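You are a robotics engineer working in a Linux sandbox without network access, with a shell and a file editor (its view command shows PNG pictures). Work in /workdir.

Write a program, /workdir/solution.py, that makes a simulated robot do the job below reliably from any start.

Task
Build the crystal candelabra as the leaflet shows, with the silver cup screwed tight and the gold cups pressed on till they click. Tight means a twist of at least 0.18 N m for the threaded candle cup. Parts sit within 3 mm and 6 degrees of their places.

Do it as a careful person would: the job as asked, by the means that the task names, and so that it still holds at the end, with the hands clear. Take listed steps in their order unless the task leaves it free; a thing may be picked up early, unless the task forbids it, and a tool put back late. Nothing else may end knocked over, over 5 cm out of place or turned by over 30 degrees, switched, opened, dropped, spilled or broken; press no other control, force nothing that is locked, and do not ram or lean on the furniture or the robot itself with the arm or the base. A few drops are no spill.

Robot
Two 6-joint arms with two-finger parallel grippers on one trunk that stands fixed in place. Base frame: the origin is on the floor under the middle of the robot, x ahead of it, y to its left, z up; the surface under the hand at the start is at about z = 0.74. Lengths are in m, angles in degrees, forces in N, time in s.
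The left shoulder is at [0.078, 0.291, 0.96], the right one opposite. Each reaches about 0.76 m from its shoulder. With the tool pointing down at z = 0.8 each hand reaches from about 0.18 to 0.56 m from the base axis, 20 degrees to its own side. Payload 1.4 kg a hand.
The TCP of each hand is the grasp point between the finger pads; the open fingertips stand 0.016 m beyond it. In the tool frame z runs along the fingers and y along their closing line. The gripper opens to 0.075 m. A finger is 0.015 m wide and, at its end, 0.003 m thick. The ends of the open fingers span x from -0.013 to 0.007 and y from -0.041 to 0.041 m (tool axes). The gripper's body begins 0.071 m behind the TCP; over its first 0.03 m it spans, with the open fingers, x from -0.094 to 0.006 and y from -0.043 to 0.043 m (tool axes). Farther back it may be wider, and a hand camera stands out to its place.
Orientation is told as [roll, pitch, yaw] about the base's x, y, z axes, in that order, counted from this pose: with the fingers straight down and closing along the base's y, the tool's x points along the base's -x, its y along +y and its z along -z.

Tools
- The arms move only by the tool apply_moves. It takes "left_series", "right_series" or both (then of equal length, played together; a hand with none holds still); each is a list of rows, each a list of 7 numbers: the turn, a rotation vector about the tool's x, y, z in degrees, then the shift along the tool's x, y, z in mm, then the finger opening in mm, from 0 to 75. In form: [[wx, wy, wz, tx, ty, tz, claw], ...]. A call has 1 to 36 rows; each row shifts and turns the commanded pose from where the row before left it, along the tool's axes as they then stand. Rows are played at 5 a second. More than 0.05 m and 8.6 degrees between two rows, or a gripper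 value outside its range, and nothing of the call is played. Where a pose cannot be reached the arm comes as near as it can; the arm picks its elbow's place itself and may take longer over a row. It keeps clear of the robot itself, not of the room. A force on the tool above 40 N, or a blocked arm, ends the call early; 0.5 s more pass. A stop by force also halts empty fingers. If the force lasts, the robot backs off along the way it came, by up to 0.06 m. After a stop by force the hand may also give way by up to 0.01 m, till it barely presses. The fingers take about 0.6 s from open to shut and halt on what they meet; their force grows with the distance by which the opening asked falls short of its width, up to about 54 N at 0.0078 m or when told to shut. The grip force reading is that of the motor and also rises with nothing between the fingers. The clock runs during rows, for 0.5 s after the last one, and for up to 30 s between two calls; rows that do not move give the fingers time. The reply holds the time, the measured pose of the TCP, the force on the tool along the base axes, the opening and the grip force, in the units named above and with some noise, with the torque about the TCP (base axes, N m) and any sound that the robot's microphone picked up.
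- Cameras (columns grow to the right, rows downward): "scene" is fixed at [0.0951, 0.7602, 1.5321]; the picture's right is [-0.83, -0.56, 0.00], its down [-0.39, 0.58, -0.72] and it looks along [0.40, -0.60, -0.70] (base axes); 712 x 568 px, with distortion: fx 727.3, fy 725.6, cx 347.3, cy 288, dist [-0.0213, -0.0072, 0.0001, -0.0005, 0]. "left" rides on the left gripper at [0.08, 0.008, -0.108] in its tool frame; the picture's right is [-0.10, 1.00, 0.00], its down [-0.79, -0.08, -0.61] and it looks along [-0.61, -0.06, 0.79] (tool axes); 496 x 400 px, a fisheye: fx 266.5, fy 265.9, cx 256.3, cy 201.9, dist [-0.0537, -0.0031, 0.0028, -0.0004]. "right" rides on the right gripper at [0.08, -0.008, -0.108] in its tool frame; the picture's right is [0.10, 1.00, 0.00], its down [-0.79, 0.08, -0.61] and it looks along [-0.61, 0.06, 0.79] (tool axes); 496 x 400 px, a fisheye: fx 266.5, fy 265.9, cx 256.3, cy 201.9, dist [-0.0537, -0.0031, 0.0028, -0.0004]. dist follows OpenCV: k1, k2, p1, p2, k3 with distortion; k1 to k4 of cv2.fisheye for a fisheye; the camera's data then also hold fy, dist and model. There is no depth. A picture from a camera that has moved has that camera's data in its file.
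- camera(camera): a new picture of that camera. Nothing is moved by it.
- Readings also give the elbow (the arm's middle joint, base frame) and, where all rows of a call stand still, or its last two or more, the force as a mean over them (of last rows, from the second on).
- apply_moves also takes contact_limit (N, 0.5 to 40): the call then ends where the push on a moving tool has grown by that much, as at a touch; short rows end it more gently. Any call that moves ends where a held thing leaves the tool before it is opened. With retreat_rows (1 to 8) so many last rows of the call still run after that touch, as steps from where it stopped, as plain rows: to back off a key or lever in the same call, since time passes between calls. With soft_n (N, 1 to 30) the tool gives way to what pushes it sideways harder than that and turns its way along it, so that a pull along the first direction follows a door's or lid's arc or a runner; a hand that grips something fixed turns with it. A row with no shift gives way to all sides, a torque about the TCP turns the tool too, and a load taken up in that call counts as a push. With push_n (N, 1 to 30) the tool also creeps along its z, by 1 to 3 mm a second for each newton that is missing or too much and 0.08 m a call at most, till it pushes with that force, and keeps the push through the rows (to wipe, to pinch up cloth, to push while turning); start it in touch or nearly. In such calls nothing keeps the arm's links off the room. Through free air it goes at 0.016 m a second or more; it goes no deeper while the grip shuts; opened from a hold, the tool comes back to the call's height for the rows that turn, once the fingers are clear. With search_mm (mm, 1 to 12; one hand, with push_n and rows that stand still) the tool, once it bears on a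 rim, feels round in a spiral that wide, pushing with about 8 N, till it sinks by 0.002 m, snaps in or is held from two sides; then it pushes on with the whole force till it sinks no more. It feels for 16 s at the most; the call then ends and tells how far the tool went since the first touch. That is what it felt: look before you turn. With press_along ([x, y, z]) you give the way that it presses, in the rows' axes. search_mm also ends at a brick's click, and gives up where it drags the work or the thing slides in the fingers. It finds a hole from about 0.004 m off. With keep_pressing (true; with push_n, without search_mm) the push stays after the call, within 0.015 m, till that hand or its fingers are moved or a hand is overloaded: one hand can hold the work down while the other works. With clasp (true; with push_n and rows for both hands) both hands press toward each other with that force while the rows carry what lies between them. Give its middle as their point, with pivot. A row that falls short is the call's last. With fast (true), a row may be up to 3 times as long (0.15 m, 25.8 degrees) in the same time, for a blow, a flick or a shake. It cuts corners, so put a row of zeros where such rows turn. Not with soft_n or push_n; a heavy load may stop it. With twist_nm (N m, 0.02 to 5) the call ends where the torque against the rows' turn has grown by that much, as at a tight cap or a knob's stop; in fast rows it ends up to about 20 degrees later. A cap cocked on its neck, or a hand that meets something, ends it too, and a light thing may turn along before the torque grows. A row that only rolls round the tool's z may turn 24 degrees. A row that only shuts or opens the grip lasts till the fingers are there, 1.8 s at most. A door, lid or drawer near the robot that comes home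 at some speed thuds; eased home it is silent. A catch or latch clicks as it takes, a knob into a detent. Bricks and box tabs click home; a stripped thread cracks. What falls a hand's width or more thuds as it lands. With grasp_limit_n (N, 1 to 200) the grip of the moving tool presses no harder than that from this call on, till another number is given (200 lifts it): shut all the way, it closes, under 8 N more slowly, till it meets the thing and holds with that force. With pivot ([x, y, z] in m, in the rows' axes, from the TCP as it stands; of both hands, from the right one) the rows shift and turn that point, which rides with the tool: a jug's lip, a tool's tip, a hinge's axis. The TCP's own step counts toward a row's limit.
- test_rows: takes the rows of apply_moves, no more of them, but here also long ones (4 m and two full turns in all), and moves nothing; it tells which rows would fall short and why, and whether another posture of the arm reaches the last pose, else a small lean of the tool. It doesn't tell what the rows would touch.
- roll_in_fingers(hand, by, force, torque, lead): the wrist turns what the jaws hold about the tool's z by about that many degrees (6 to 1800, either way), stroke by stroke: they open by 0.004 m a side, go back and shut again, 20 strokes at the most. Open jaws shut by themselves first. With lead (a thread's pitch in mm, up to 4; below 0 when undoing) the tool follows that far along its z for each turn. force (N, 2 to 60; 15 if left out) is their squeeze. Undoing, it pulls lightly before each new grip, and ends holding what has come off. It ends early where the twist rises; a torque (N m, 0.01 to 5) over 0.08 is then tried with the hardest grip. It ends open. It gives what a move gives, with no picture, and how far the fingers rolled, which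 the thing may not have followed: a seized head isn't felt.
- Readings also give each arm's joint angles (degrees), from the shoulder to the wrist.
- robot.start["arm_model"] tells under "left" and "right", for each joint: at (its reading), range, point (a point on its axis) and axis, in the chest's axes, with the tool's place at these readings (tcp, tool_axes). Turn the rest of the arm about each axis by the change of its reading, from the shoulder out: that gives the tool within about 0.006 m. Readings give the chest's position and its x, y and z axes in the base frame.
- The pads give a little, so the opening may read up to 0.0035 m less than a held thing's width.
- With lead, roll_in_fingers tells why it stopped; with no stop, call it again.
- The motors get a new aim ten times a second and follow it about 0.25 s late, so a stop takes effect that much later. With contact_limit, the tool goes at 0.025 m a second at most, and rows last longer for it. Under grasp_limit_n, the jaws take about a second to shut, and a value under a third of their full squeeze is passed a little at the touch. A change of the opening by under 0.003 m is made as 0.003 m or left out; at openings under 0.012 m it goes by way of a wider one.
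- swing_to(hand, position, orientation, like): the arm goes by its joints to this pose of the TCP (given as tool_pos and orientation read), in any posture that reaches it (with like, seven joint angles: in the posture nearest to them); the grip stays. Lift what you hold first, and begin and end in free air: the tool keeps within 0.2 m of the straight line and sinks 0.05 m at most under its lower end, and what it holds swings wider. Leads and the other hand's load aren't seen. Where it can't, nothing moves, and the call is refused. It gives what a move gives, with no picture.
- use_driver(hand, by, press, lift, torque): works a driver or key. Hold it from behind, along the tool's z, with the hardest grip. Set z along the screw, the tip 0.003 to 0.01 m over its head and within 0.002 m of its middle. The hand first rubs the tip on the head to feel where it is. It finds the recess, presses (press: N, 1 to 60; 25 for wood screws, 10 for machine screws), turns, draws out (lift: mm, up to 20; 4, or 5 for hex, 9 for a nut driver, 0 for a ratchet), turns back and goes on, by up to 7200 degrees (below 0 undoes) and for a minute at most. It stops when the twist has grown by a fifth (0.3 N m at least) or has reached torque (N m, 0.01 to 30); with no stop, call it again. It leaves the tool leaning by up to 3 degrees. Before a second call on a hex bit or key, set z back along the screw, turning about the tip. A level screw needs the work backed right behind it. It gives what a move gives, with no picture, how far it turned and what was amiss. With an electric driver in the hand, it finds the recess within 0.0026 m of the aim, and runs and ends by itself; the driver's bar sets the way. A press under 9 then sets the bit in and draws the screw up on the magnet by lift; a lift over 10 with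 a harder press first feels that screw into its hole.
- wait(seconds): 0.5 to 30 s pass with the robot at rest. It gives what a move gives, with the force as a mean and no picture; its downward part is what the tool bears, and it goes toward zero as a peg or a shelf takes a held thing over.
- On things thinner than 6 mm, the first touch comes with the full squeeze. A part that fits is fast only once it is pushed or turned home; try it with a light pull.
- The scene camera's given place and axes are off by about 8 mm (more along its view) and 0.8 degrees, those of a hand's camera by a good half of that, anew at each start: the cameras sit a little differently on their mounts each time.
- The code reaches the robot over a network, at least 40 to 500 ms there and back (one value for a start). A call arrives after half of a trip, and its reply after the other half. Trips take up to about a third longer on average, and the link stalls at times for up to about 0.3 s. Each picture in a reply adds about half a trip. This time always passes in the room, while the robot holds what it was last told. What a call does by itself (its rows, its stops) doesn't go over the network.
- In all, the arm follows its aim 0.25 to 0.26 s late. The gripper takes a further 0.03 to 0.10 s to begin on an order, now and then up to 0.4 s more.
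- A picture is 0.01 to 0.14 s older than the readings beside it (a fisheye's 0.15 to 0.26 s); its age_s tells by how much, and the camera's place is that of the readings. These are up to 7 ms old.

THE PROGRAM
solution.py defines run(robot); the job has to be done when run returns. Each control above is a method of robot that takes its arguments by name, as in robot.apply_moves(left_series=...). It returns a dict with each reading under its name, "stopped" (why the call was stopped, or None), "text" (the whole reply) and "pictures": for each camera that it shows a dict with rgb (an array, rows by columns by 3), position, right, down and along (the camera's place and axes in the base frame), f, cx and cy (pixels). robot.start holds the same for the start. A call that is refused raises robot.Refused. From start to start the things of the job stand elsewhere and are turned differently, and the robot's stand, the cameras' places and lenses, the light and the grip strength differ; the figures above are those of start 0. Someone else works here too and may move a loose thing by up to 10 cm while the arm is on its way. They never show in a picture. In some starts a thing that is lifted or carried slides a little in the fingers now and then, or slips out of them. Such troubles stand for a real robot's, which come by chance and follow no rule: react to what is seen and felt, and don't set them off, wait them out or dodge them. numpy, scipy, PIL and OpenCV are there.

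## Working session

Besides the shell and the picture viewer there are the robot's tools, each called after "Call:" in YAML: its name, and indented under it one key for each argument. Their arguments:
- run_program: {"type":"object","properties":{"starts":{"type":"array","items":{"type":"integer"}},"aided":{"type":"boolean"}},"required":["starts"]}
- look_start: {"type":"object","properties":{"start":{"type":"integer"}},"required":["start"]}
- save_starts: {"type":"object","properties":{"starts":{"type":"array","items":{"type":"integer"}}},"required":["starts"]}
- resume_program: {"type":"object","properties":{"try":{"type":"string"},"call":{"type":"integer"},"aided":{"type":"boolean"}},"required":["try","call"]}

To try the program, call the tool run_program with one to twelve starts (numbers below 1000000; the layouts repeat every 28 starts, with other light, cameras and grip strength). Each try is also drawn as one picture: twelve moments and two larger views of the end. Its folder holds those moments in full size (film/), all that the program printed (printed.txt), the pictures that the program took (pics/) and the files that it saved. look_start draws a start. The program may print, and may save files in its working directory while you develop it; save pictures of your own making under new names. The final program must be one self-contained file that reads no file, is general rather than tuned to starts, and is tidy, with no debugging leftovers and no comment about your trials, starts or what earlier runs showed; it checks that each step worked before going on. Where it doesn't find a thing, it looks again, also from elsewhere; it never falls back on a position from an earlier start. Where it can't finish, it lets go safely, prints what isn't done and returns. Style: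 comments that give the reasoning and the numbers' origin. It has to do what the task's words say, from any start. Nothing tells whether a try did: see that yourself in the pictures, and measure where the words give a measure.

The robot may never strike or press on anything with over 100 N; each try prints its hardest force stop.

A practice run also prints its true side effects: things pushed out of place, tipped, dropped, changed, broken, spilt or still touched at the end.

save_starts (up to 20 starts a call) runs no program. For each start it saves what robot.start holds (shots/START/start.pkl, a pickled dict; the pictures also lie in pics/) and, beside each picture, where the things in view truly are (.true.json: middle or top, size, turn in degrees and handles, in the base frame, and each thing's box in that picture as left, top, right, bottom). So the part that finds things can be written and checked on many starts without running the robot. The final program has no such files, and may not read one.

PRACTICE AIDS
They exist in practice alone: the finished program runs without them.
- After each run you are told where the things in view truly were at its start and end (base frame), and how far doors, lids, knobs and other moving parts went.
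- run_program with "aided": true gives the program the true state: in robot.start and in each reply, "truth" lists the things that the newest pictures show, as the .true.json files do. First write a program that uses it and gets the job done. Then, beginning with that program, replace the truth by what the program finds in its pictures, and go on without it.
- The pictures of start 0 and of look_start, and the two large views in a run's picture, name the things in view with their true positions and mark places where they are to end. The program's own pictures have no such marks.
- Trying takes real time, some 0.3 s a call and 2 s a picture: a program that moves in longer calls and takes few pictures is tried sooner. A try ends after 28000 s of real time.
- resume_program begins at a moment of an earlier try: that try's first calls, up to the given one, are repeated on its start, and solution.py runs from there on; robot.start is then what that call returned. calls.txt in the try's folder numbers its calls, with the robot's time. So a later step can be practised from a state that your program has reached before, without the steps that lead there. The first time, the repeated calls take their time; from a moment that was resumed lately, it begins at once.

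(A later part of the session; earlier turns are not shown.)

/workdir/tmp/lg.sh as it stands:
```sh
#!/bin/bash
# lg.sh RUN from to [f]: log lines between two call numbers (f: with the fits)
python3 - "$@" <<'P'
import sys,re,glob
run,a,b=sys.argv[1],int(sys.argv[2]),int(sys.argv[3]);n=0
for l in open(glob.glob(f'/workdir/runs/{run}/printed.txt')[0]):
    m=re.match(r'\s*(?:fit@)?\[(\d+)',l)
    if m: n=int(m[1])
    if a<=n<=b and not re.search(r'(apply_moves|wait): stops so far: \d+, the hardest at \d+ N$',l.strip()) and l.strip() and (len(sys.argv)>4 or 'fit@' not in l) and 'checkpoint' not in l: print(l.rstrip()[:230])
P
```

Call:
run_program:
  starts: [38,39,40,41,42,43,44,65]

```text
start 38: the program ran to its end; ended at 3999 s after 2189 calls; force stops 0; side effects: none; picture: runs/051_start38/film.png
truly, at the start (base frame, m): candelabra foot middle [0.534, 0.028, 0.825], turned 90.0 degrees; large crystal ball middle [0.526, 0.147, 0.757], turned 78.0 degrees; spacer ring middle [0.397, -0.008, 0.747], turned 137.0 degrees; large crystal ball middle [0.472, -0.215, 0.757], turned -89.0 degrees; cross arm middle [0.375, 0.175, 0.761], turned -90.0 degrees; small crystal ball middle [0.617, 0.415, 0.755], turned -127.0 degrees; drip dish middle [0.382, -0.214, 0.746], turned -97.0 degrees; drip dish middle [0.278, -0.229, 0.746], turned -47.0 degrees; drip dish middle [0.376, -0.407, 0.746], turned 22.0 degrees; taper candle middle [0.573, -0.168, 0.798], turned -97.0 degrees; taper candle middle [0.566, -0.23, 0.798], turned -97.0 degrees; taper candle middle [0.558, -0.291, 0.798], turned -97.0 degrees; crystal drop middle [0.36, 0.422, 0.746], turned 43.0 degrees; crystal drop middle [0.526, 0.36, 0.746], turned -81.0 degrees;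 crystal drop middle [0.447, 0.382, 0.746], turned -132.0 degrees; crystal drop middle [0.299, -0.021, 0.746], turned -69.0 degrees
truly, at the end (base frame, m): candelabra foot middle [0.326, -0.037, 0.825], turned 117.0 degrees; large crystal ball middle [0.326, -0.037, 0.831], turned 37.0 degrees; spacer ring middle [0.326, -0.037, 0.807], turned 149.0 degrees; large crystal ball middle [0.326, -0.037, 0.783], turned -60.0 degrees; cross arm middle [0.326, -0.036, 0.869], turned -91.0 degrees; small crystal ball middle [0.327, -0.037, 0.879], turned 172.0 degrees; drip dish middle [0.197, 0.041, 0.052], turned -145.0 degrees; drip dish middle [0.329, 0.084, 0.882], turned -6.0 degrees; drip dish middle [0.326, -0.037, 0.9], turned 92.0 degrees; taper candle middle [0.573, -0.168, 0.798], turned -97.0 degrees; taper candle middle [0.566, -0.23, 0.798], turned -97.0 degrees; taper candle middle [0.558, -0.291, 0.798], turned -97.0 degrees; crystal drop middle [0.386, -0.038, 0.841], turned 9.0 degrees; crystal drop middle [0.265, -0.035, 0.841], turned 122.0 degrees; crystal drop middle [0.327, 0.023, 0.841], turned 50.0 degrees; crystal drop middle [0.326, -0.097, 0.841], turned -151.0 degrees
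dish, 1 x silver cup, 2 x gold cup, 3 x candle
                                                                                                                                                                                                                                                                                                                                                                                                                                                                                                                                                                                                                                                                                                                                                                                                                                                                                                                                                                                                                                                                                                                                                                                                                                                                                                                                                                                                                                                                                                                                                                                                                                                                                                                                                                                                                                                                                                                                                                                                                                                                                
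END steps 12 calls 2189 t 3999.3 cpu 443 
@545/s11 the drip dish does not show in its place.
@780/s12 no drip dish is to be found.
@981/s12 no drip dish is to be found.
@1183/s12 no drip dish is to be found.
@1384/s12 no drip dish is to be found.
@1584/s12 no drip dish is to be found.
@1785/s12 no drip dish is to be found.
@1986/s12 no drip dish is to be found.
@2186/s12 no drip dish is to be found.
@2186/s12 Giving up: too many tries have failed.

start 39: the program ran to its end; ended at 1540 s after 960 calls; force stops 0; side effects: none; picture: runs/051_start39/film.png
truly, at the start (base frame, m): candelabra foot middle [0.33, -0.008, 0.825], turned 11.0 degrees; large crystal ball middle [0.576, 0.415, 0.757], turned 69.0 degrees; spacer ring middle [0.617, 0.526, 0.747], turned 39.0 degrees; large crystal ball middle [0.367, 0.13, 0.757], turned -55.0 degrees; cross arm middle [0.261, 0.369, 0.761], turned -102.0 degrees; small crystal ball middle [0.437, 0.165, 0.755], turned 169.0 degrees; drip dish middle [0.207, 0.051, 0.746], turned -4.0 degrees; drip dish middle [0.258, -0.288, 0.746], turned 132.0 degrees; drip dish middle [0.328, -0.19, 0.746], turned -36.0 degrees; taper candle middle [0.457, -0.142, 0.798], turned -88.0 degrees; taper candle middle [0.459, -0.204, 0.798], turned -88.0 degrees; taper candle middle [0.46, -0.266, 0.798], turned -88.0 degrees; crystal drop middle [0.385, 0.34, 0.746], turned 159.0 degrees; crystal drop middle [0.636, 0.415, 0.746], turned -171.0 degrees; crystal drop middle [0.267, 0.546, 0.746], turned -99.0 degrees; crystal drop middle [0.517, 0.105, 0.746], turned 176.0 degrees
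truly, at the end (base frame, m): candelabra foot middle [0.317, 0.121, 0.825], turned 38.0 degrees; large crystal ball middle [0.317, 0.121, 0.831], turned 8.0 degrees; spacer ring middle [0.317, 0.122, 0.807], turned -3.0 degrees; large crystal ball middle [0.317, 0.121, 0.783], turned -77.0 degrees; cross arm middle [0.317, 0.122, 0.869], turned -93.0 degrees; small crystal ball middle [0.317, 0.12, 0.879], turned 176.0 degrees; drip dish middle [0.317, 0.121, 0.9], turned 24.0 degrees; drip dish middle [0.311, 0.002, 0.882], turned 160.0 degrees; drip dish middle [0.323, 0.242, 0.882], turned 10.0 degrees; taper candle middle [0.312, 0.002, 0.947], turned -60.0 degrees; taper candle middle [0.323, 0.242, 0.947], turned -39.0 degrees; taper candle middle [0.317, 0.12, 0.971], turned -30.0 degrees; crystal drop middle [0.32, 0.183, 0.841], turned -97.0 degrees; crystal drop middle [0.257, 0.125, 0.841], turned -149.0 degrees; crystal drop middle [0.313, 0.062, 0.841], turned 11.0 degrees; crystal drop middle [0.377, 0.118, 0.841], turned 63.0 degrees
 0.]
[956] locate candle 0.67 [-1.01  1.85 -0.18] 1.4
   fit@[950, 951] foot s=0.35 n=1976 d=[-0.23 -0.07  0.28] r=[0. 0. 0.]; cross arm s=0.44 n=4063 d=[-0.2   0.56  0.33] r=[ 0.24  0.12 -0.01]
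   fit@[950, 951] candle s=0.50 n=882 d=[-0.16 -0.98 -0.13] r=[-0.11 -0.17  0.  ]; gold cup s=0.59 n=755 d=[ 0.02  0.25 -0.08] r=[0. 0. 0.]
[956] locate candle 0.5 [-0.03 -1.33 -0.05] 0.1
The candelabra is built.
                                                                                                                                                                                                                                                                                                                                                                                                                                                                                                                                                                                                                                                                                                                                                                                                                                                                                                                                                                                                                                                                                                                                                                                                                                                                                                                                                                                                                                                                                                                                                                                                                                                                                                                                                                                                                                                                                                                                                                                                                                                                                
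END steps 19 calls 960 t 1539.9 cpu 242 
@576/s11 the drip dish is no longer where it was.

start 40: the program ran to its end; ended at 1759 s after 1018 calls; force stops 0; side effects: none; picture: runs/051_start40/film.png
truly, at the start (base frame, m): candelabra foot middle [0.438, -0.011, 0.825], turned -178.0 degrees; large crystal ball middle [0.442, 0.554, 0.757], turned -89.0 degrees; spacer ring middle [0.362, 0.119, 0.747], turned 87.0 degrees; large crystal ball middle [0.601, 0.175, 0.757], turned -69.0 degrees; cross arm middle [0.333, 0.3, 0.761], turned 80.0 degrees; small crystal ball middle [0.495, 0.174, 0.755], turned -47.0 degrees; drip dish middle [0.425, -0.136, 0.746], turned 40.0 degrees; drip dish middle [0.391, -0.286, 0.746], turned -121.0 degrees; drip dish middle [0.282, 0.0, 0.746], turned 63.0 degrees; taper candle middle [0.553, -0.054, 0.798], turned -87.0 degrees; taper candle middle [0.556, -0.116, 0.798], turned -87.0 degrees; taper candle middle [0.559, -0.178, 0.798], turned -87.0 degrees; crystal drop middle [0.48, 0.348, 0.746], turned -98.0 degrees; crystal drop middle [0.477, 0.428, 0.746], turned -100.0 degrees; crystal drop middle [0.728, 0.402, 0.746], turned -2.0 degrees; crystal drop middle [0.673, 0.398, 0.746], turned -6.0 degrees
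truly, at the end (base frame, m): candelabra foot middle [0.33, -0.02, 0.825], turned -161.0 degrees; large crystal ball middle [0.33, -0.02, 0.831], turned -180.0 degrees; spacer ring middle [0.33, -0.02, 0.807], turned 60.0 degrees; large crystal ball middle [0.33, -0.02, 0.783], turned -98.0 degrees; cross arm middle [0.33, -0.02, 0.869], turned 89.0 degrees; small crystal ball middle [0.331, -0.02, 0.879], turned -77.0 degrees; drip dish middle [0.327, -0.14, 0.882], turned 49.0 degrees; drip dish middle [0.333, 0.1, 0.882], turned -61.0 degrees; drip dish middle [0.33, -0.02, 0.9], turned 65.0 degrees; taper candle middle [0.33, -0.021, 0.971], turned -99.0 degrees; taper candle middle [0.333, 0.1, 0.947], turned -91.0 degrees; taper candle middle [0.327, -0.14, 0.947], turned -72.0 degrees; crystal drop middle [0.389, -0.022, 0.841], turned -17.0 degrees; crystal drop middle [0.332, 0.041, 0.841], turned 127.0 degrees; crystal drop middle [0.269, -0.019, 0.841], turned -76.0 degrees; crystal drop middle [0.328, -0.08, 0.841], turned 92.0 degrees
0.7
   fit@[1013, 1014] foot s=0.35 n=2408 d=[-0.24 -0.1  -0.82] r=[0. 0. 0.]; cross arm s=0.39 n=3221 d=[-0.34  0.13 -0.7 ] r=[ 0.01  0.15 -0.01]
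   fit@[1013, 1014] candle s=0.47 n=670 d=[-0.09 -1.17 -1.72] r=[ 1.35 -0.93  0.  ]; gold cup s=0.37 n=459 d=[0.12 0.3  0.16] r=[0. 0. 0.]
[1014] locate candle 0.47 [ 0.64 -0.21 -1.87] 1.6
The candelabra is built.
                                                                                                                                                                                                                                                                                                                                                                                                                                                                                                                                                                                                                                                                                                                                                                                                                                                                                                                                                                                                                                                                                                                                                                                                                                                                                                                                                                                                                                                                                                                                                                                                                                                                                                                                                                                                                                                                                                                                                                                                                                                                                
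END steps 19 calls 1018 t 1758.6 cpu 215 
@473/s8 the fingers shut to 0.0 mm on the drop.
@503/s8 the fingers shut to 0.0 mm on the drop.

start 41: the program ran to its end; ended at 245 s after 165 calls; force stops 0; side effects: candelabra foot is still touched; picture: runs/051_start41/film.png
truly, at the start (base frame, m): candelabra foot middle [0.514, -0.022, 0.825], turned 54.0 degrees; large crystal ball middle [0.532, 0.133, 0.757], turned 83.0 degrees; spacer ring middle [0.21, 0.066, 0.747], turned 19.0 degrees; large crystal ball middle [0.345, 0.525, 0.757], turned 23.0 degrees; cross arm middle [0.297, 0.282, 0.761], turned -96.0 degrees; small crystal ball middle [0.666, 0.319, 0.755], turned 60.0 degrees; drip dish middle [0.282, -0.194, 0.746], turned 19.0 degrees; drip dish middle [0.292, -0.31, 0.746], turned 101.0 degrees; drip dish middle [0.295, -0.082, 0.746], turned 73.0 degrees; taper candle middle [0.558, -0.181, 0.798], turned -99.0 degrees; taper candle middle [0.548, -0.242, 0.798], turned -99.0 degrees; taper candle middle [0.538, -0.303, 0.798], turned -99.0 degrees; crystal drop middle [0.43, 0.469, 0.746], turned 67.0 degrees; crystal drop middle [0.478, 0.328, 0.746], turned -30.0 degrees; crystal drop middle [0.433, 0.226, 0.746], turned 44.0 degrees; crystal drop middle [0.348, 0.031, 0.746], turned 86.0 degrees
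truly, at the end (base frame, m): candelabra foot middle [0.519, -0.026, 0.828], turned 55.0 degrees; large crystal ball middle [0.532, 0.133, 0.757], turned 83.0 degrees; spacer ring middle [0.21, 0.066, 0.747], turned 19.0 degrees; large crystal ball middle [0.345, 0.525, 0.757], turned 23.0 degrees; cross arm middle [0.297, 0.282, 0.761], turned -96.0 degrees; small crystal ball middle [0.666, 0.319, 0.755], turned 60.0 degrees; drip dish middle [0.282, -0.194, 0.746], turned 19.0 degrees; drip dish middle [0.292, -0.31, 0.746], turned 101.0 degrees; drip dish middle [0.295, -0.082, 0.746], turned 73.0 degrees; taper candle middle [0.558, -0.181, 0.798], turned -99.0 degrees; taper candle middle [0.548, -0.242, 0.798], turned -99.0 degrees; taper candle middle [0.538, -0.303, 0.798], turned -99.0 degrees; crystal drop middle [0.43, 0.469, 0.746], turned 67.0 degrees; crystal drop middle [0.444, 0.544, 0.746], turned -61.0 degrees; crystal drop middle [0.433, 0.226, 0.746], turned 44.0 degrees; crystal drop middle [0.348, 0.031, 0.746], turned 86.0 degrees
                                                                                                                                                                                                                                                                                                                                                                                                                                                                                                                                                                                                                                                                                                                                                                                                                                                                                                                                                                                                                                                                                                                                                                                                                                                                                                                                                                            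                                                                                                                                                                                                  
END steps 0 calls 155 t 243.8 cpu 111 
@155/s0 the fingers shut to 0.0 mm on the drop.
@155/s0 a move was refused (row 1 steps farther than a row can; nothing moved).
@155/s0 a move was refused (row 1 steps farther than a row can; nothing moved).
@155/s0 a move was refused (row 1 steps farther than a row can; nothing moved).
@155/s0 a move was refused (row 1 steps farther than a row can; nothing moved).
@155/s0 a move was refused (row 1 steps farther than a row can; nothing moved).
@155/s0 a move was refused (row 1 steps farther than a row can; nothing moved).
@155/s0 a move was refused (row 1 steps farther than a row can; nothing moved).
@155/s0 Giving up: too many tries have failed.
@155/s0 a move was refused (row 1 steps farther than a row can; nothing moved).
@155/s0 a move was refused (row 1 steps farther than a row can; nothing moved).
@155/s0 a move was refused (row 1 steps farther than a row can; nothing moved).
@155/s0 Giving up: too many tries have failed.

start 42: the program ran to its end; ended at 1360 s after 896 calls; force stops 0; side effects: none; picture: runs/051_start42/film.png
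truly, at the start (base frame, m): candelabra foot middle [0.529, 0.06, 0.825], turned 75.0 degrees; large crystal ball middle [0.479, 0.47, 0.757], turned -131.0 degrees; spacer ring middle [0.623, 0.287, 0.747], turned -85.0 degrees; large crystal ball middle [0.44, 0.208, 0.757], turned -159.0 degrees; cross arm middle [0.325, 0.275, 0.761], turned -90.0 degrees; small crystal ball middle [0.362, -0.036, 0.755], turned 129.0 degrees; drip dish middle [0.392, -0.422, 0.746], turned 160.0 degrees; drip dish middle [0.373, -0.12, 0.746], turned 118.0 degrees; drip dish middle [0.245, -0.139, 0.746], turned -161.0 degrees; taper candle middle [0.572, -0.11, 0.798], turned -107.0 degrees; taper candle middle [0.554, -0.169, 0.798], turned -107.0 degrees; taper candle middle [0.536, -0.228, 0.798], turned -107.0 degrees; crystal drop middle [0.466, 0.367, 0.746], turned -99.0 degrees; crystal drop middle [0.619, 0.365, 0.746], turned 145.0 degrees; crystal drop middle [0.504, 0.2, 0.746], turned 5.0 degrees; crystal drop middle [0.372, 0.047, 0.746], turned 141.0 degrees
truly, at the end (base frame, m): candelabra foot middle [0.383, 0.072, 0.825], turned 94.0 degrees; large crystal ball middle [0.383, 0.072, 0.783], turned 171.0 degrees; spacer ring middle [0.383, 0.071, 0.807], turned -125.0 degrees; large crystal ball middle [0.384, 0.072, 0.831], turned -171.0 degrees; cross arm middle [0.383, 0.072, 0.869], turned -90.0 degrees; small crystal ball middle [0.383, 0.072, 0.879], turned 139.0 degrees; drip dish middle [0.383, 0.071, 0.9], turned -125.0 degrees; drip dish middle [0.381, 0.191, 0.882], turned 128.0 degrees; drip dish middle [0.383, -0.048, 0.882], turned -95.0 degrees; taper candle middle [0.383, -0.049, 0.947], turned -91.0 degrees; taper candle middle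 [0.382, 0.191, 0.947], turned -61.0 degrees; taper candle middle [0.383, 0.072, 0.971], turned -68.0 degrees; crystal drop middle [0.382, 0.012, 0.841], turned 144.0 degrees; crystal drop middle [0.323, 0.072, 0.841], turned -23.0 degrees; crystal drop middle [0.381, 0.132, 0.841], turned 90.0 degrees; crystal drop middle [0.442, 0.073, 0.841], turned 154.0 degrees
. 0. 0.]
[892] locate candle 0.59 [-0.48 -0.56 -0.12] 0.2
   fit@[891, 892] foot s=0.38 n=2519 d=[ 0.36  0.04 -0.6 ] r=[0. 0. 0.]; cross arm s=0.45 n=3964 d=[-0.16  0.17 -0.37] r=[0.31 0.1  0.09]
   fit@[891, 892] candle s=0.51 n=839 d=[-0.94 -1.02 -0.67] r=[-0.68  0.03  0.  ]; gold cup s=0.49 n=543 d=[ 0.33  1.01 -0.01] r=[0. 0. 0.]
[892] locate candle 0.51 [-1.3  -2.66 -0.65] 0.4
The candelabra is built.
                                                                                                                                                                                                                                                                                                                                                                                                                                                                                                                                                                                                                                                                                                                                                                                                                                                                                                                                                                                                                                                                                                                                                                                                                                                                                                                                                                                                                                                                                                                                                                                                                                                                                     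                                                                                                                                                                                                                                                                                                                                                                                           
END steps 19 calls 896 t 1359.6 cpu 211 
@154/s0 the foot slipped out of the right hand.

start 43: the program ran to its end; ended at 1731 s after 966 calls; force stops 0; side effects: none; picture: runs/051_start43/film.png
truly, at the start (base frame, m): candelabra foot middle [0.578, -0.078, 0.825], turned 6.0 degrees; large crystal ball middle [0.517, 0.378, 0.757], turned -13.0 degrees; spacer ring middle [0.48, 0.123, 0.747], turned 93.0 degrees; large crystal ball middle [0.613, 0.079, 0.757], turned 118.0 degrees; cross arm middle [0.334, 0.184, 0.761], turned 112.0 degrees; small crystal ball middle [0.721, 0.373, 0.755], turned 40.0 degrees; drip dish middle [0.332, -0.029, 0.746], turned 165.0 degrees; drip dish middle [0.435, -0.028, 0.746], turned -136.0 degrees; drip dish middle [0.34, -0.162, 0.746], turned 69.0 degrees; taper candle middle [0.518, -0.224, 0.798], turned -92.0 degrees; taper candle middle [0.516, -0.286, 0.798], turned -92.0 degrees; taper candle middle [0.513, -0.348, 0.798], turned -92.0 degrees; crystal drop middle [0.523, 0.182, 0.746], turned -55.0 degrees; crystal drop middle [0.539, 0.074, 0.746], turned -5.0 degrees; crystal drop middle [0.49, 0.069, 0.746], turned 9.0 degrees; crystal drop middle [0.698, 0.281, 0.746], turned 160.0 degrees
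truly, at the end (base frame, m): candelabra foot middle [0.314, -0.111, 0.825], turned 20.0 degrees; large crystal ball middle [0.315, -0.11, 0.783], turned -91.0 degrees; spacer ring middle [0.314, -0.111, 0.807], turned 44.0 degrees; large crystal ball middle [0.314, -0.111, 0.831], turned 78.0 degrees; cross arm middle [0.314, -0.111, 0.869], turned 88.0 degrees; small crystal ball middle [0.314, -0.111, 0.879], turned -13.0 degrees; drip dish middle [0.309, -0.231, 0.882], turned 149.0 degrees; drip dish middle [0.315, -0.111, 0.9], turned -158.0 degrees; drip dish middle [0.318, 0.009, 0.882], turned 54.0 degrees; taper candle middle [0.309, -0.231, 0.947], turned -93.0 degrees; taper candle middle [0.319, 0.009, 0.947], turned -41.0 degrees; taper candle middle [0.315, -0.111, 0.971], turned -50.0 degrees; crystal drop middle [0.315, -0.052, 0.841], turned 36.0 degrees; crystal drop middle [0.311, -0.172, 0.841], turned -169.0 degrees; crystal drop middle [0.374, -0.114, 0.841], turned -5.0 degrees; crystal drop middle [0.254, -0.108, 0.841], turned -6.0 degrees
]
[962] locate candle 0.48 [ 0.16 -0.21  0.39] 0.3
   fit@[961, 962] foot s=0.43 n=2803 d=[ 0.08 -0.04 -0.21] r=[0. 0. 0.]; cross arm s=0.45 n=3796 d=[-0.5  -0.32 -0.25] r=[-0.06 -0.18 -0.04]
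   fit@[961, 962] candle s=0.47 n=801 d=[-1.16 -1.11 -0.78] r=[ 0.05 -0.07  0.  ]; gold cup s=0.56 n=594 d=[ 0.03  0.44 -0.09] r=[0. 0. 0.]
[962] locate candle 0.47 [-1.12 -1.5  -0.69] 0.2
The candelabra is built.
                                                                                                                                                                                                                                                                                                                                                                                                                                                                                                                                                                                                                                                                                                                                                                                                                                                                                                                                                                                                                                                                                                                                                                                                                                                                                                                                                                                                                                                                                                                                                                                                                                                                                                                                                                                                                                                                                                                                                                                                                                                                                
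END steps 19 calls 966 t 1730.4 cpu 210 
@179/s0 the gold cup slipped out of the right hand.

start 44: the program ran to its end; ended at 1415 s after 875 calls; force stops 0; side effects: none; picture: runs/051_start44/film.png
truly, at the start (base frame, m): candelabra foot middle [0.513, 0.015, 0.825], turned -88.0 degrees; large crystal ball middle [0.604, 0.162, 0.757], turned -130.0 degrees; spacer ring middle [0.285, -0.064, 0.747], turned 61.0 degrees; large crystal ball middle [0.637, 0.079, 0.757], turned 151.0 degrees; cross arm middle [0.332, 0.244, 0.761], turned -92.0 degrees; small crystal ball middle [0.463, 0.521, 0.755], turned 147.0 degrees; drip dish middle [0.421, -0.126, 0.746], turned -90.0 degrees; drip dish middle [0.391, 0.029, 0.746], turned -105.0 degrees; drip dish middle [0.29, 0.028, 0.746], turned 84.0 degrees; taper candle middle [0.629, -0.149, 0.798], turned -113.0 degrees; taper candle middle [0.605, -0.206, 0.798], turned -113.0 degrees; taper candle middle [0.581, -0.263, 0.798], turned -113.0 degrees; crystal drop middle [0.493, 0.324, 0.746], turned -30.0 degrees; crystal drop middle [0.51, 0.22, 0.746], turned 174.0 degrees; crystal drop middle [0.631, -0.055, 0.746], turned 163.0 degrees; crystal drop middle [0.489, 0.44, 0.746], turned 169.0 degrees
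truly, at the end (base frame, m): candelabra foot middle [0.428, 0.145, 0.825], turned -66.0 degrees; large crystal ball middle [0.428, 0.145, 0.831], turned -169.0 degrees; spacer ring middle [0.429, 0.145, 0.807], turned 101.0 degrees; large crystal ball middle [0.428, 0.145, 0.783], turned 150.0 degrees; cross arm middle [0.428, 0.145, 0.869], turned -90.0 degrees; small crystal ball middle [0.428, 0.145, 0.879], turned 96.0 degrees; drip dish middle [0.428, 0.145, 0.9], turned -61.0 degrees; drip dish middle [0.428, 0.025, 0.882], turned -86.0 degrees; drip dish middle [0.429, 0.264, 0.882], turned 134.0 degrees; taper candle middle [0.427, 0.025, 0.947], turned -89.0 degrees; taper candle middle [0.429, 0.265, 0.947], turned -71.0 degrees; taper candle middle [0.428, 0.145, 0.971], turned -68.0 degrees; crystal drop middle [0.488, 0.145, 0.841], turned -24.0 degrees; crystal drop middle [0.428, 0.085, 0.841], turned 57.0 degrees; crystal drop middle [0.369, 0.145, 0.841], turned 104.0 degrees; crystal drop middle [0.428, 0.205, 0.841], turned 106.0 degrees
; gold cup s=0.40 n=321 d=[0.29 0.01 0.24] r=[0. 0. 0.]
[872] locate candle 0.51 [-0.43  0.08  0.14] 0.2
   fit@[871, 872] foot s=0.42 n=2185 d=[-0.82 -0.49 -0.36] r=[0. 0. 0.]; cross arm s=0.45 n=4223 d=[-0.36 -0.04 -0.35] r=[-0.05 -0.11  0.  ]
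   fit@[871, 872] candle s=0.56 n=257 d=[-1.02 -0.3   0.18] r=[-1.32  1.27  0.  ]; gold cup s=0.61 n=520 d=[0.42 0.1  0.09] r=[0. 0. 0.]
[872] locate candle 0.56 [-2.61 -1.63  0.12] 1.8
The candelabra is built.
                                                                                                                                                                                                                                                                                                                                                                                                                                                                                                                                                                                                                                                                                                                                                                                                                                                                                                                                                                                                                                                                                                                                                                                                                                                                                                                                                                                                                                                                                                                                                                                                                                                                                                                                                                                                                                                                                                                                                                                                                                                                                
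END steps 19 calls 875 t 1414.7 cpu 191

start 65: the program ran to its end; ended at 1542 s after 934 calls; force stops 0; side effects: none; picture: runs/051_start65/film.png
truly, at the start (base frame, m): candelabra foot middle [0.4, -0.113, 0.825], turned 88.0 degrees; large crystal ball middle [0.776, 0.164, 0.757], turned -175.0 degrees; spacer ring middle [0.563, 0.027, 0.747], turned 115.0 degrees; large crystal ball middle [0.481, 0.134, 0.757], turned 89.0 degrees; cross arm middle [0.352, 0.157, 0.761], turned 96.0 degrees; small crystal ball middle [0.662, 0.271, 0.755], turned -143.0 degrees; drip dish middle [0.605, -0.166, 0.746], turned -106.0 degrees; drip dish middle [0.446, -0.451, 0.746], turned 178.0 degrees; drip dish middle [0.468, -0.277, 0.746], turned -45.0 degrees; taper candle middle [0.576, -0.287, 0.798], turned -90.0 degrees; taper candle middle [0.576, -0.349, 0.798], turned -90.0 degrees; taper candle middle [0.577, -0.411, 0.798], turned -90.0 degrees; crystal drop middle [0.501, 0.28, 0.746], turned -169.0 degrees; crystal drop middle [0.479, 0.387, 0.746], turned 135.0 degrees; crystal drop middle [0.55, 0.208, 0.746], turned -160.0 degrees; crystal drop middle [0.649, -0.093, 0.746], turned 136.0 degrees
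truly, at the end (base frame, m): candelabra foot middle [0.377, -0.069, 0.825], turned 101.0 degrees; large crystal ball middle [0.377, -0.069, 0.831], turned 180.0 degrees; spacer ring middle [0.377, -0.069, 0.807], turned 90.0 degrees; large crystal ball middle [0.377, -0.069, 0.783], turned 54.0 degrees; cross arm middle [0.377, -0.069, 0.869], turned 86.0 degrees; small crystal ball middle [0.378, -0.069, 0.879], turned 158.0 degrees; drip dish middle [0.369, -0.19, 0.882], turned -102.0 degrees; drip dish middle [0.377, -0.069, 0.9], turned -127.0 degrees; drip dish middle [0.386, 0.05, 0.882], turned 0.0 degrees; taper candle middle [0.378, -0.069, 0.971], turned -50.0 degrees; taper candle middle [0.386, 0.05, 0.947], turned -40.0 degrees; taper candle middle [0.368, -0.189, 0.947], turned -60.0 degrees; crystal drop middle [0.437, -0.074, 0.841], turned 48.0 degrees; crystal drop middle [0.382, -0.009, 0.841], turned 40.0 degrees; crystal drop middle [0.317, -0.066, 0.841], turned 89.0 degrees; crystal drop middle [0.373, -0.13, 0.841], turned 52.0 degrees
 cup s=0.57 n=395 d=[ 0.57 -0.03  0.23] r=[0. 0. 0.]
[930] locate candle 0.71 [-1.32  0.97 -1.88] 0.2
   fit@[924, 925] foot s=0.38 n=2068 d=[-0.1   0.5  -0.05] r=[0. 0. 0.]; cross arm s=0.44 n=3769 d=[-0.38  0.9   0.49] r=[ 0.39 -0.03  0.04]
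   fit@[924, 925] candle s=0.41 n=529 d=[-1.03 -1.48 -1.4 ] r=[ 1.89 -0.78  0.  ]; gold cup s=0.55 n=361 d=[ 0.14  0.64 -0.34] r=[0. 0. 0.]
[930] locate candle 0.41 [-0.45 -0.37 -1.01] 2.4
The candelabra is built.
                                                                                                                                                                                                                                                                                                                                                                                                                                                                                                                                                                                                                                                                                                                                                                                                                                                                                                                                                                                                                                                                                                                                                                                                                                                                                                                                                                                                                                                                                                                                                                                                                                                                                                                                                                                                                                                                                                                                                                                                                                                                                
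END steps 19 calls 934 t 1541.4 cpu 220
```

```bash
cat /tmp/a0.txt
```

```text
050_start33 gold cup 48 0:s2.6 45:p7.5 90:s2.1 135:p2.5 180:s1.9 225:p7.8 270:s7.1 315:p4.2
050_start33 gold cup 95 0:s2.8 45:s6.8 90:s3.0 135:p1.6 180:s6.6 225:s1.4 270:s3.2 315:s2.3
050_start33 drop 48 0:s1.9 45:p4.0 90:p2.7 135:s1.9 180:p3.4 225:s3.2 270:p3.3 315:p3.1
050_start33 drop 95 0:s3.4 45:s1.8 90:s0.6 135:s4.1 180:s0.5 225:s2.1 270:p1.8 315:s1.9
050_start33 small ball 48 0:s2.6 45:s0.7 90:s1.8 135:s0.7 180:s1.4 225:s2.8 270:s7.6 315:s0.9
050_start33 small ball 95 0:s0.4 45:s0.5 90:s1.0 135:s0.2 180:s2.0 225:s0.8 270:s2.6 315:s0.8
```

```bash
cd /workdir; tmp/lg.sh 051_start41 117 170 | cut -c1-260 | grep -v "regain" | head -50; tail -15 runs/051_start41/calls.txt
```

```text
##### 0 foot
found empt0.67 cand0.79 cand0.57 cand0.61 cand0.63 foot0.60 cros0.53 drip0.58 drip0.57 drip0.54 smal0.44 spac0.42 larg0.41 larg0.40 gold0.41 drop0.34 drop0.29 drop0.29 drop0.28 silv0.31 gold0.35 lost []
[117] TAKE drop at [0.49 0.32] left cost 0.9 pitch -60 z52 spot [ 3.  11.5] lean 25 lift 0.0
[128] closed True 15.0 lag [-1.95 -0.31 -1.35]
[129] SETDOWN drop
[133] set down [0.43 0.52 0.79]
[133] LOOKNEAR [0.46 0.54 0.75] ['drop']
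[143] still lost []
[143] TAKE drop at [0.36 0.03] left cost 0.4 pitch 78 z52 spot [1.  9.5] lean 7 lift 0.0
   [150] apply_moves: the left forearm leant on something, up to 15 N
   [151] apply_moves: the left forearm leant on something, up to 28 N
   [152] apply_moves: the left forearm leant on something, up to 40 N | hardest press of base, trunk or arm so far: 40 N | stops so far: 1 | stopped in row 4 (left hand): the arm was blocked (forearm on something outside); the com
   [153] apply_moves: the left forearm leant on something, up to 25 N | hardest press of base, trunk or arm so far: 40 N | stops so far: 1
   [154] apply_moves: the left forearm leant on something, up to 38 N | hardest press of base, trunk or arm so far: 40 N | stops so far: 1
   [155] apply_moves: the left forearm leant on something, up to 39 N | hardest press of base, trunk or arm so far: 40 N | stops so far: 1
[155] closed False 0.0 lag [-35.61  26.94 -13.02]
Trouble: the fingers shut to 0.0 mm on the drop.
[155] RECOVER False
Trouble: a move was refused (row 1 steps farther than a row can; nothing moved).
[155] RECOVER False
Trouble: a move was refused (row 1 steps farther than a row can; nothing moved).
[155] RECOVER False
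Trouble: a move was refused (row 1 steps farther than a row can; nothing moved).
[155] RECOVER False
Trouble: a move was refused (row 1 steps farther than a row can; nothing moved).
[155] RECOVER False
Trouble: a move was refused (row 1 steps farther than a row can; nothing moved).
[155] RECOVER False
Trouble: a move was refused (row 1 steps farther than a row can; nothing moved).
[155] RECOVER False
Trouble: a move was refused (row 1 steps farther than a row can; nothing moved).
Giving up: too many tries have failed.
Trouble: a move was refused (row 1 steps farther than a row can; nothing moved).
[155] RECOVER False
Trouble: a move was refused (row 1 steps farther than a row can; nothing moved).
[155] RECOVER False
Trouble: a move was refused (row 1 steps farther than a row can; nothing moved).
Giving up: too many tries have failed.
Not done: 1 x foot, 2 x large ball, 1 x spacer ring, 1 x cross arm, 4 x drop, 1 x small ball, 3 x drip dish, 1 x silver cup, 2 x gold cup, 3 x candle
END steps 0 calls 155 t 243.8 cpu 111
@155/s0 the fingers shut to 0.0 mm on the drop.
@155/s0 a move was refused (row 1 steps farther than a row can; nothing moved).
@155/s0 a move was refused (row 1 steps farther than a row can; nothing moved).
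@155/s0 a move was refused (row 1 steps farther than a row can; nothing moved).
@155/s0 a move was refused (row 1 steps farther than a row can; nothing moved).
@155/s0 a move was refused (row 1 steps farther than a row can; nothing moved).
@155/s0 a move was refused (row 1 steps farther than a row can; nothing moved).
@155/s0 a move was refused (row 1 steps farther than a row can; nothing moved).
@155/s0 Giving up: too many tries have failed.
@155/s0 a move was refused (row 1 steps farther than a row can; nothing moved).
141 219.5 s apply_moves
142 220.6 s wait
143 220.7 s camera
144 229.4 s apply_moves
145 230.5 s wait
146 230.6 s camera
147 232.0 s apply_moves
148 233.2 s wait
149 233.2 s camera
150 234.9 s apply_moves
151 236.3 s apply_moves
152 237.9 s apply_moves
153 239.6 s apply_moves
154 241.0 s apply_moves
155 243.8 s apply_moves
```

```bash
cd /workdir; tmp/lg.sh 051_start38 505 560 f | cut -c1-220 | head -70
```

```text
   fit@[507, 508] foot s=0.31 n=812 d=[-0.21 -0.49  0.65] r=[0. 0. 0.]; cross arm s=0.42 n=3003 d=[-0.68  0.31 -0.02] r=[ 0.08 -0.39  0.02]
   fit@[507, 508] drip dish s=0.41 n=898 d=[-0.49 -0.79 -0.05] r=[ 0.83 -0.35  0.  ]; foot s=0.32 n=99 d=[ 0.1  -0.05  0.21] r=[0. 0. 0.]
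[508] locate drip dish 0.41 [-0.56 -0.66 -0.26] 0.9
##### 11 drip dish
[508] TAKE drip dish at [ 0.38 -0.22] right cost 0.8 pitch 24 z8 spot [ 3.  11.5] lean 24 lift 0.0
   fit@[511] candle block s=0.60 n=705 d=[ 1.39 -3.09  0.  ] r=[ 0.    0.   -0.43]
   fit@[511] drip dish s=0.58 n=520 d=[ 0.51 -0.98  0.  ] r=[0. 0. 0.]
   fit@[514] candle block s=0.69 n=497 d=[0.73 0.08 0.  ] r=[ 0.    0.   -0.16]
   fit@[514] drip dish s=0.51 n=624 d=[0.18 0.05 0.  ] r=[0. 0. 0.]
[517] closed True 53.1 lag [ 0.48  1.23 -0.39]
   fit@[520] drip dish s=0.42 n=609 d=[-0.17 -0.03  0.02] r=[-0.02  0.09 -0.  ]
[523] line_up right [-0. -0.  0.]
   fit@[525, 526] foot s=0.22 n=957 d=[ 0.38 -1.03 -0.36] r=[0. 0. 0.]; cross arm s=0.22 n=2137 d=[-0.09  0.31 -0.11] r=[ 0.25  0.07 -0.04]
   fit@[525, 526] foot s=0.22 n=959 d=[ 0.57 -0.89 -0.44] r=[0. 0. 0.]; cross arm s=0.22 n=2142 d=[ 0.05  0.28 -0.15] r=[0.28 0.09 0.21]
   fit@[525, 526, 526] drip dish s=0.28 n=1409 d=[ 0.02 -0.47  0.  ] r=[ 0.09  0.43 -0.04]
   fit@[525, 526, 526] drip dish s=0.27 n=1407 d=[ 0.08 -0.4   0.1 ] r=[ 0.19 -0.7  -0.01]
   fit@[525, 526, 526] drip dish s=0.28 n=1408 d=[-0.18  0.01 -0.31] r=[ 0.9  -2.07  0.07]
   fit@[525, 526, 526] drip dish s=0.26 n=1423 d=[-0.12 -0.34 -0.11] r=[-0.04  1.13  0.  ]
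   fit@[525, 526, 526] drip dish s=0.27 n=1420 d=[-0.15 -0.43  0.37] r=[-0.35  0.42 -0.02]
   fit@[525, 526] drip dish s=0.25 n=993 d=[-0.22  0.66  0.31] r=[1.89 1.38 0.03]; cross arm s=0.19 n=499 d=[ 0.15 -0.64 -0.01] r=[0. 0. 0.]
   fit@[529, 530] drip dish s=0.26 n=1021 d=[ 0.73  1.1  -0.96] r=[1.2  0.14 0.01]; cross arm s=0.20 n=392 d=[-0.52  0.09  0.18] r=[0. 0. 0.]
[532] lined [-0.2  -0.24  3.77] tilt 0.4
[533] lower 6.8 short 1.5 lag [0.18 0.58 0.6 ] z 150.2
[534] lower 6.5 short 1.6 lag [-0.31  0.77 -0.97] z 145.3
[535] lower 6.6 short 0.5 lag [-0.51 -0.45 -1.44] z 139.2
   [536] apply_moves: heard: thud
   [537] apply_moves: heard: thud, thud
   fit@[539, 540] foot s=0.27 n=1197 d=[ 0.01 -0.7   0.01] r=[0. 0. 0.]; cross arm s=0.25 n=1711 d=[-0.23  0.19  0.11] r=[ 0.07 -0.17  0.22]
   fit@[539, 540] drip dish s=0.08 n=1101 d=[ 0.05 -0.41 -0.57] r=[-0.12 -1.12  0.  ]; cross arm s=0.34 n=400 d=[-0.02  0.18  0.25] r=[0. 0. 0.]
[540] locate drip dish 0.08 [ 0.19 -0.61 -0.82] 1.3
   fit@[544, 545] foot s=0.27 n=1725 d=[-0.21 -0.95  0.3 ] r=[0. 0. 0.]; cross arm s=0.40 n=1502 d=[-0.57  0.45 -0.04] r=[-0.12 -0.04 -0.16]
   fit@[544, 545] drip dish s=0.06 n=1053 d=[ 0.02 -1.19  3.86] r=[ 0.74 -0.59  0.  ]; cross arm s=0.45 n=376 d=[ 0.01  1.07 -0.24] r=[0. 0. 0.]
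[545] locate drip dish 0.06 [ 0.08 -2.19  4.1 ] 0.9
[545] NOTSEATED drip dish
Trouble: the drip dish does not show in its place.
[545] RECOVER 1
[547] LOOKNEAR [0.32 0.08 0.88] ['drip dish']
[557] still lost ['drip dish']
[557] TAKE drip dish at [ 0.27 -0.23] left cost 0.8 pitch 24 z8 spot [ 3.  11.5] lean 24 lift 0.0
   fit@[560] candle block s=0.70 n=400 d=[0.34 2.13 0.  ] r=[0.   0.   0.24]
   fit@[560] drip dish s=0.52 n=507 d=[1.12 1.1  0.  ] r=[0. 0. 0.]
```

```bash
pkill -f m6.py; cd /workdir; ls; wc -l src/*; df -h /workdir | tail -1
```

```text
old
pics
runs
shots
solution.py
src
start0
tmp
    23 src/00_head.py
   293 src/10_kin.py
    69 src/20_cam.py
   181 src/30_shapes.py
    75 src/32_parts.py
   175 src/40_fit.py
   115 src/45_calib.py
   170 src/47_chart.py
   272 src/50_motion.py
   200 src/55_grips.py
   154 src/60_rig.py
   229 src/62_survey.py
   269 src/64_handle.py
   345 src/66_seat.py
   252 src/70_build.py
    78 src/x_base.py
   132 src/x_dev.py
  3032 total
/dev/vda        252G   13G   69G  16% /
```

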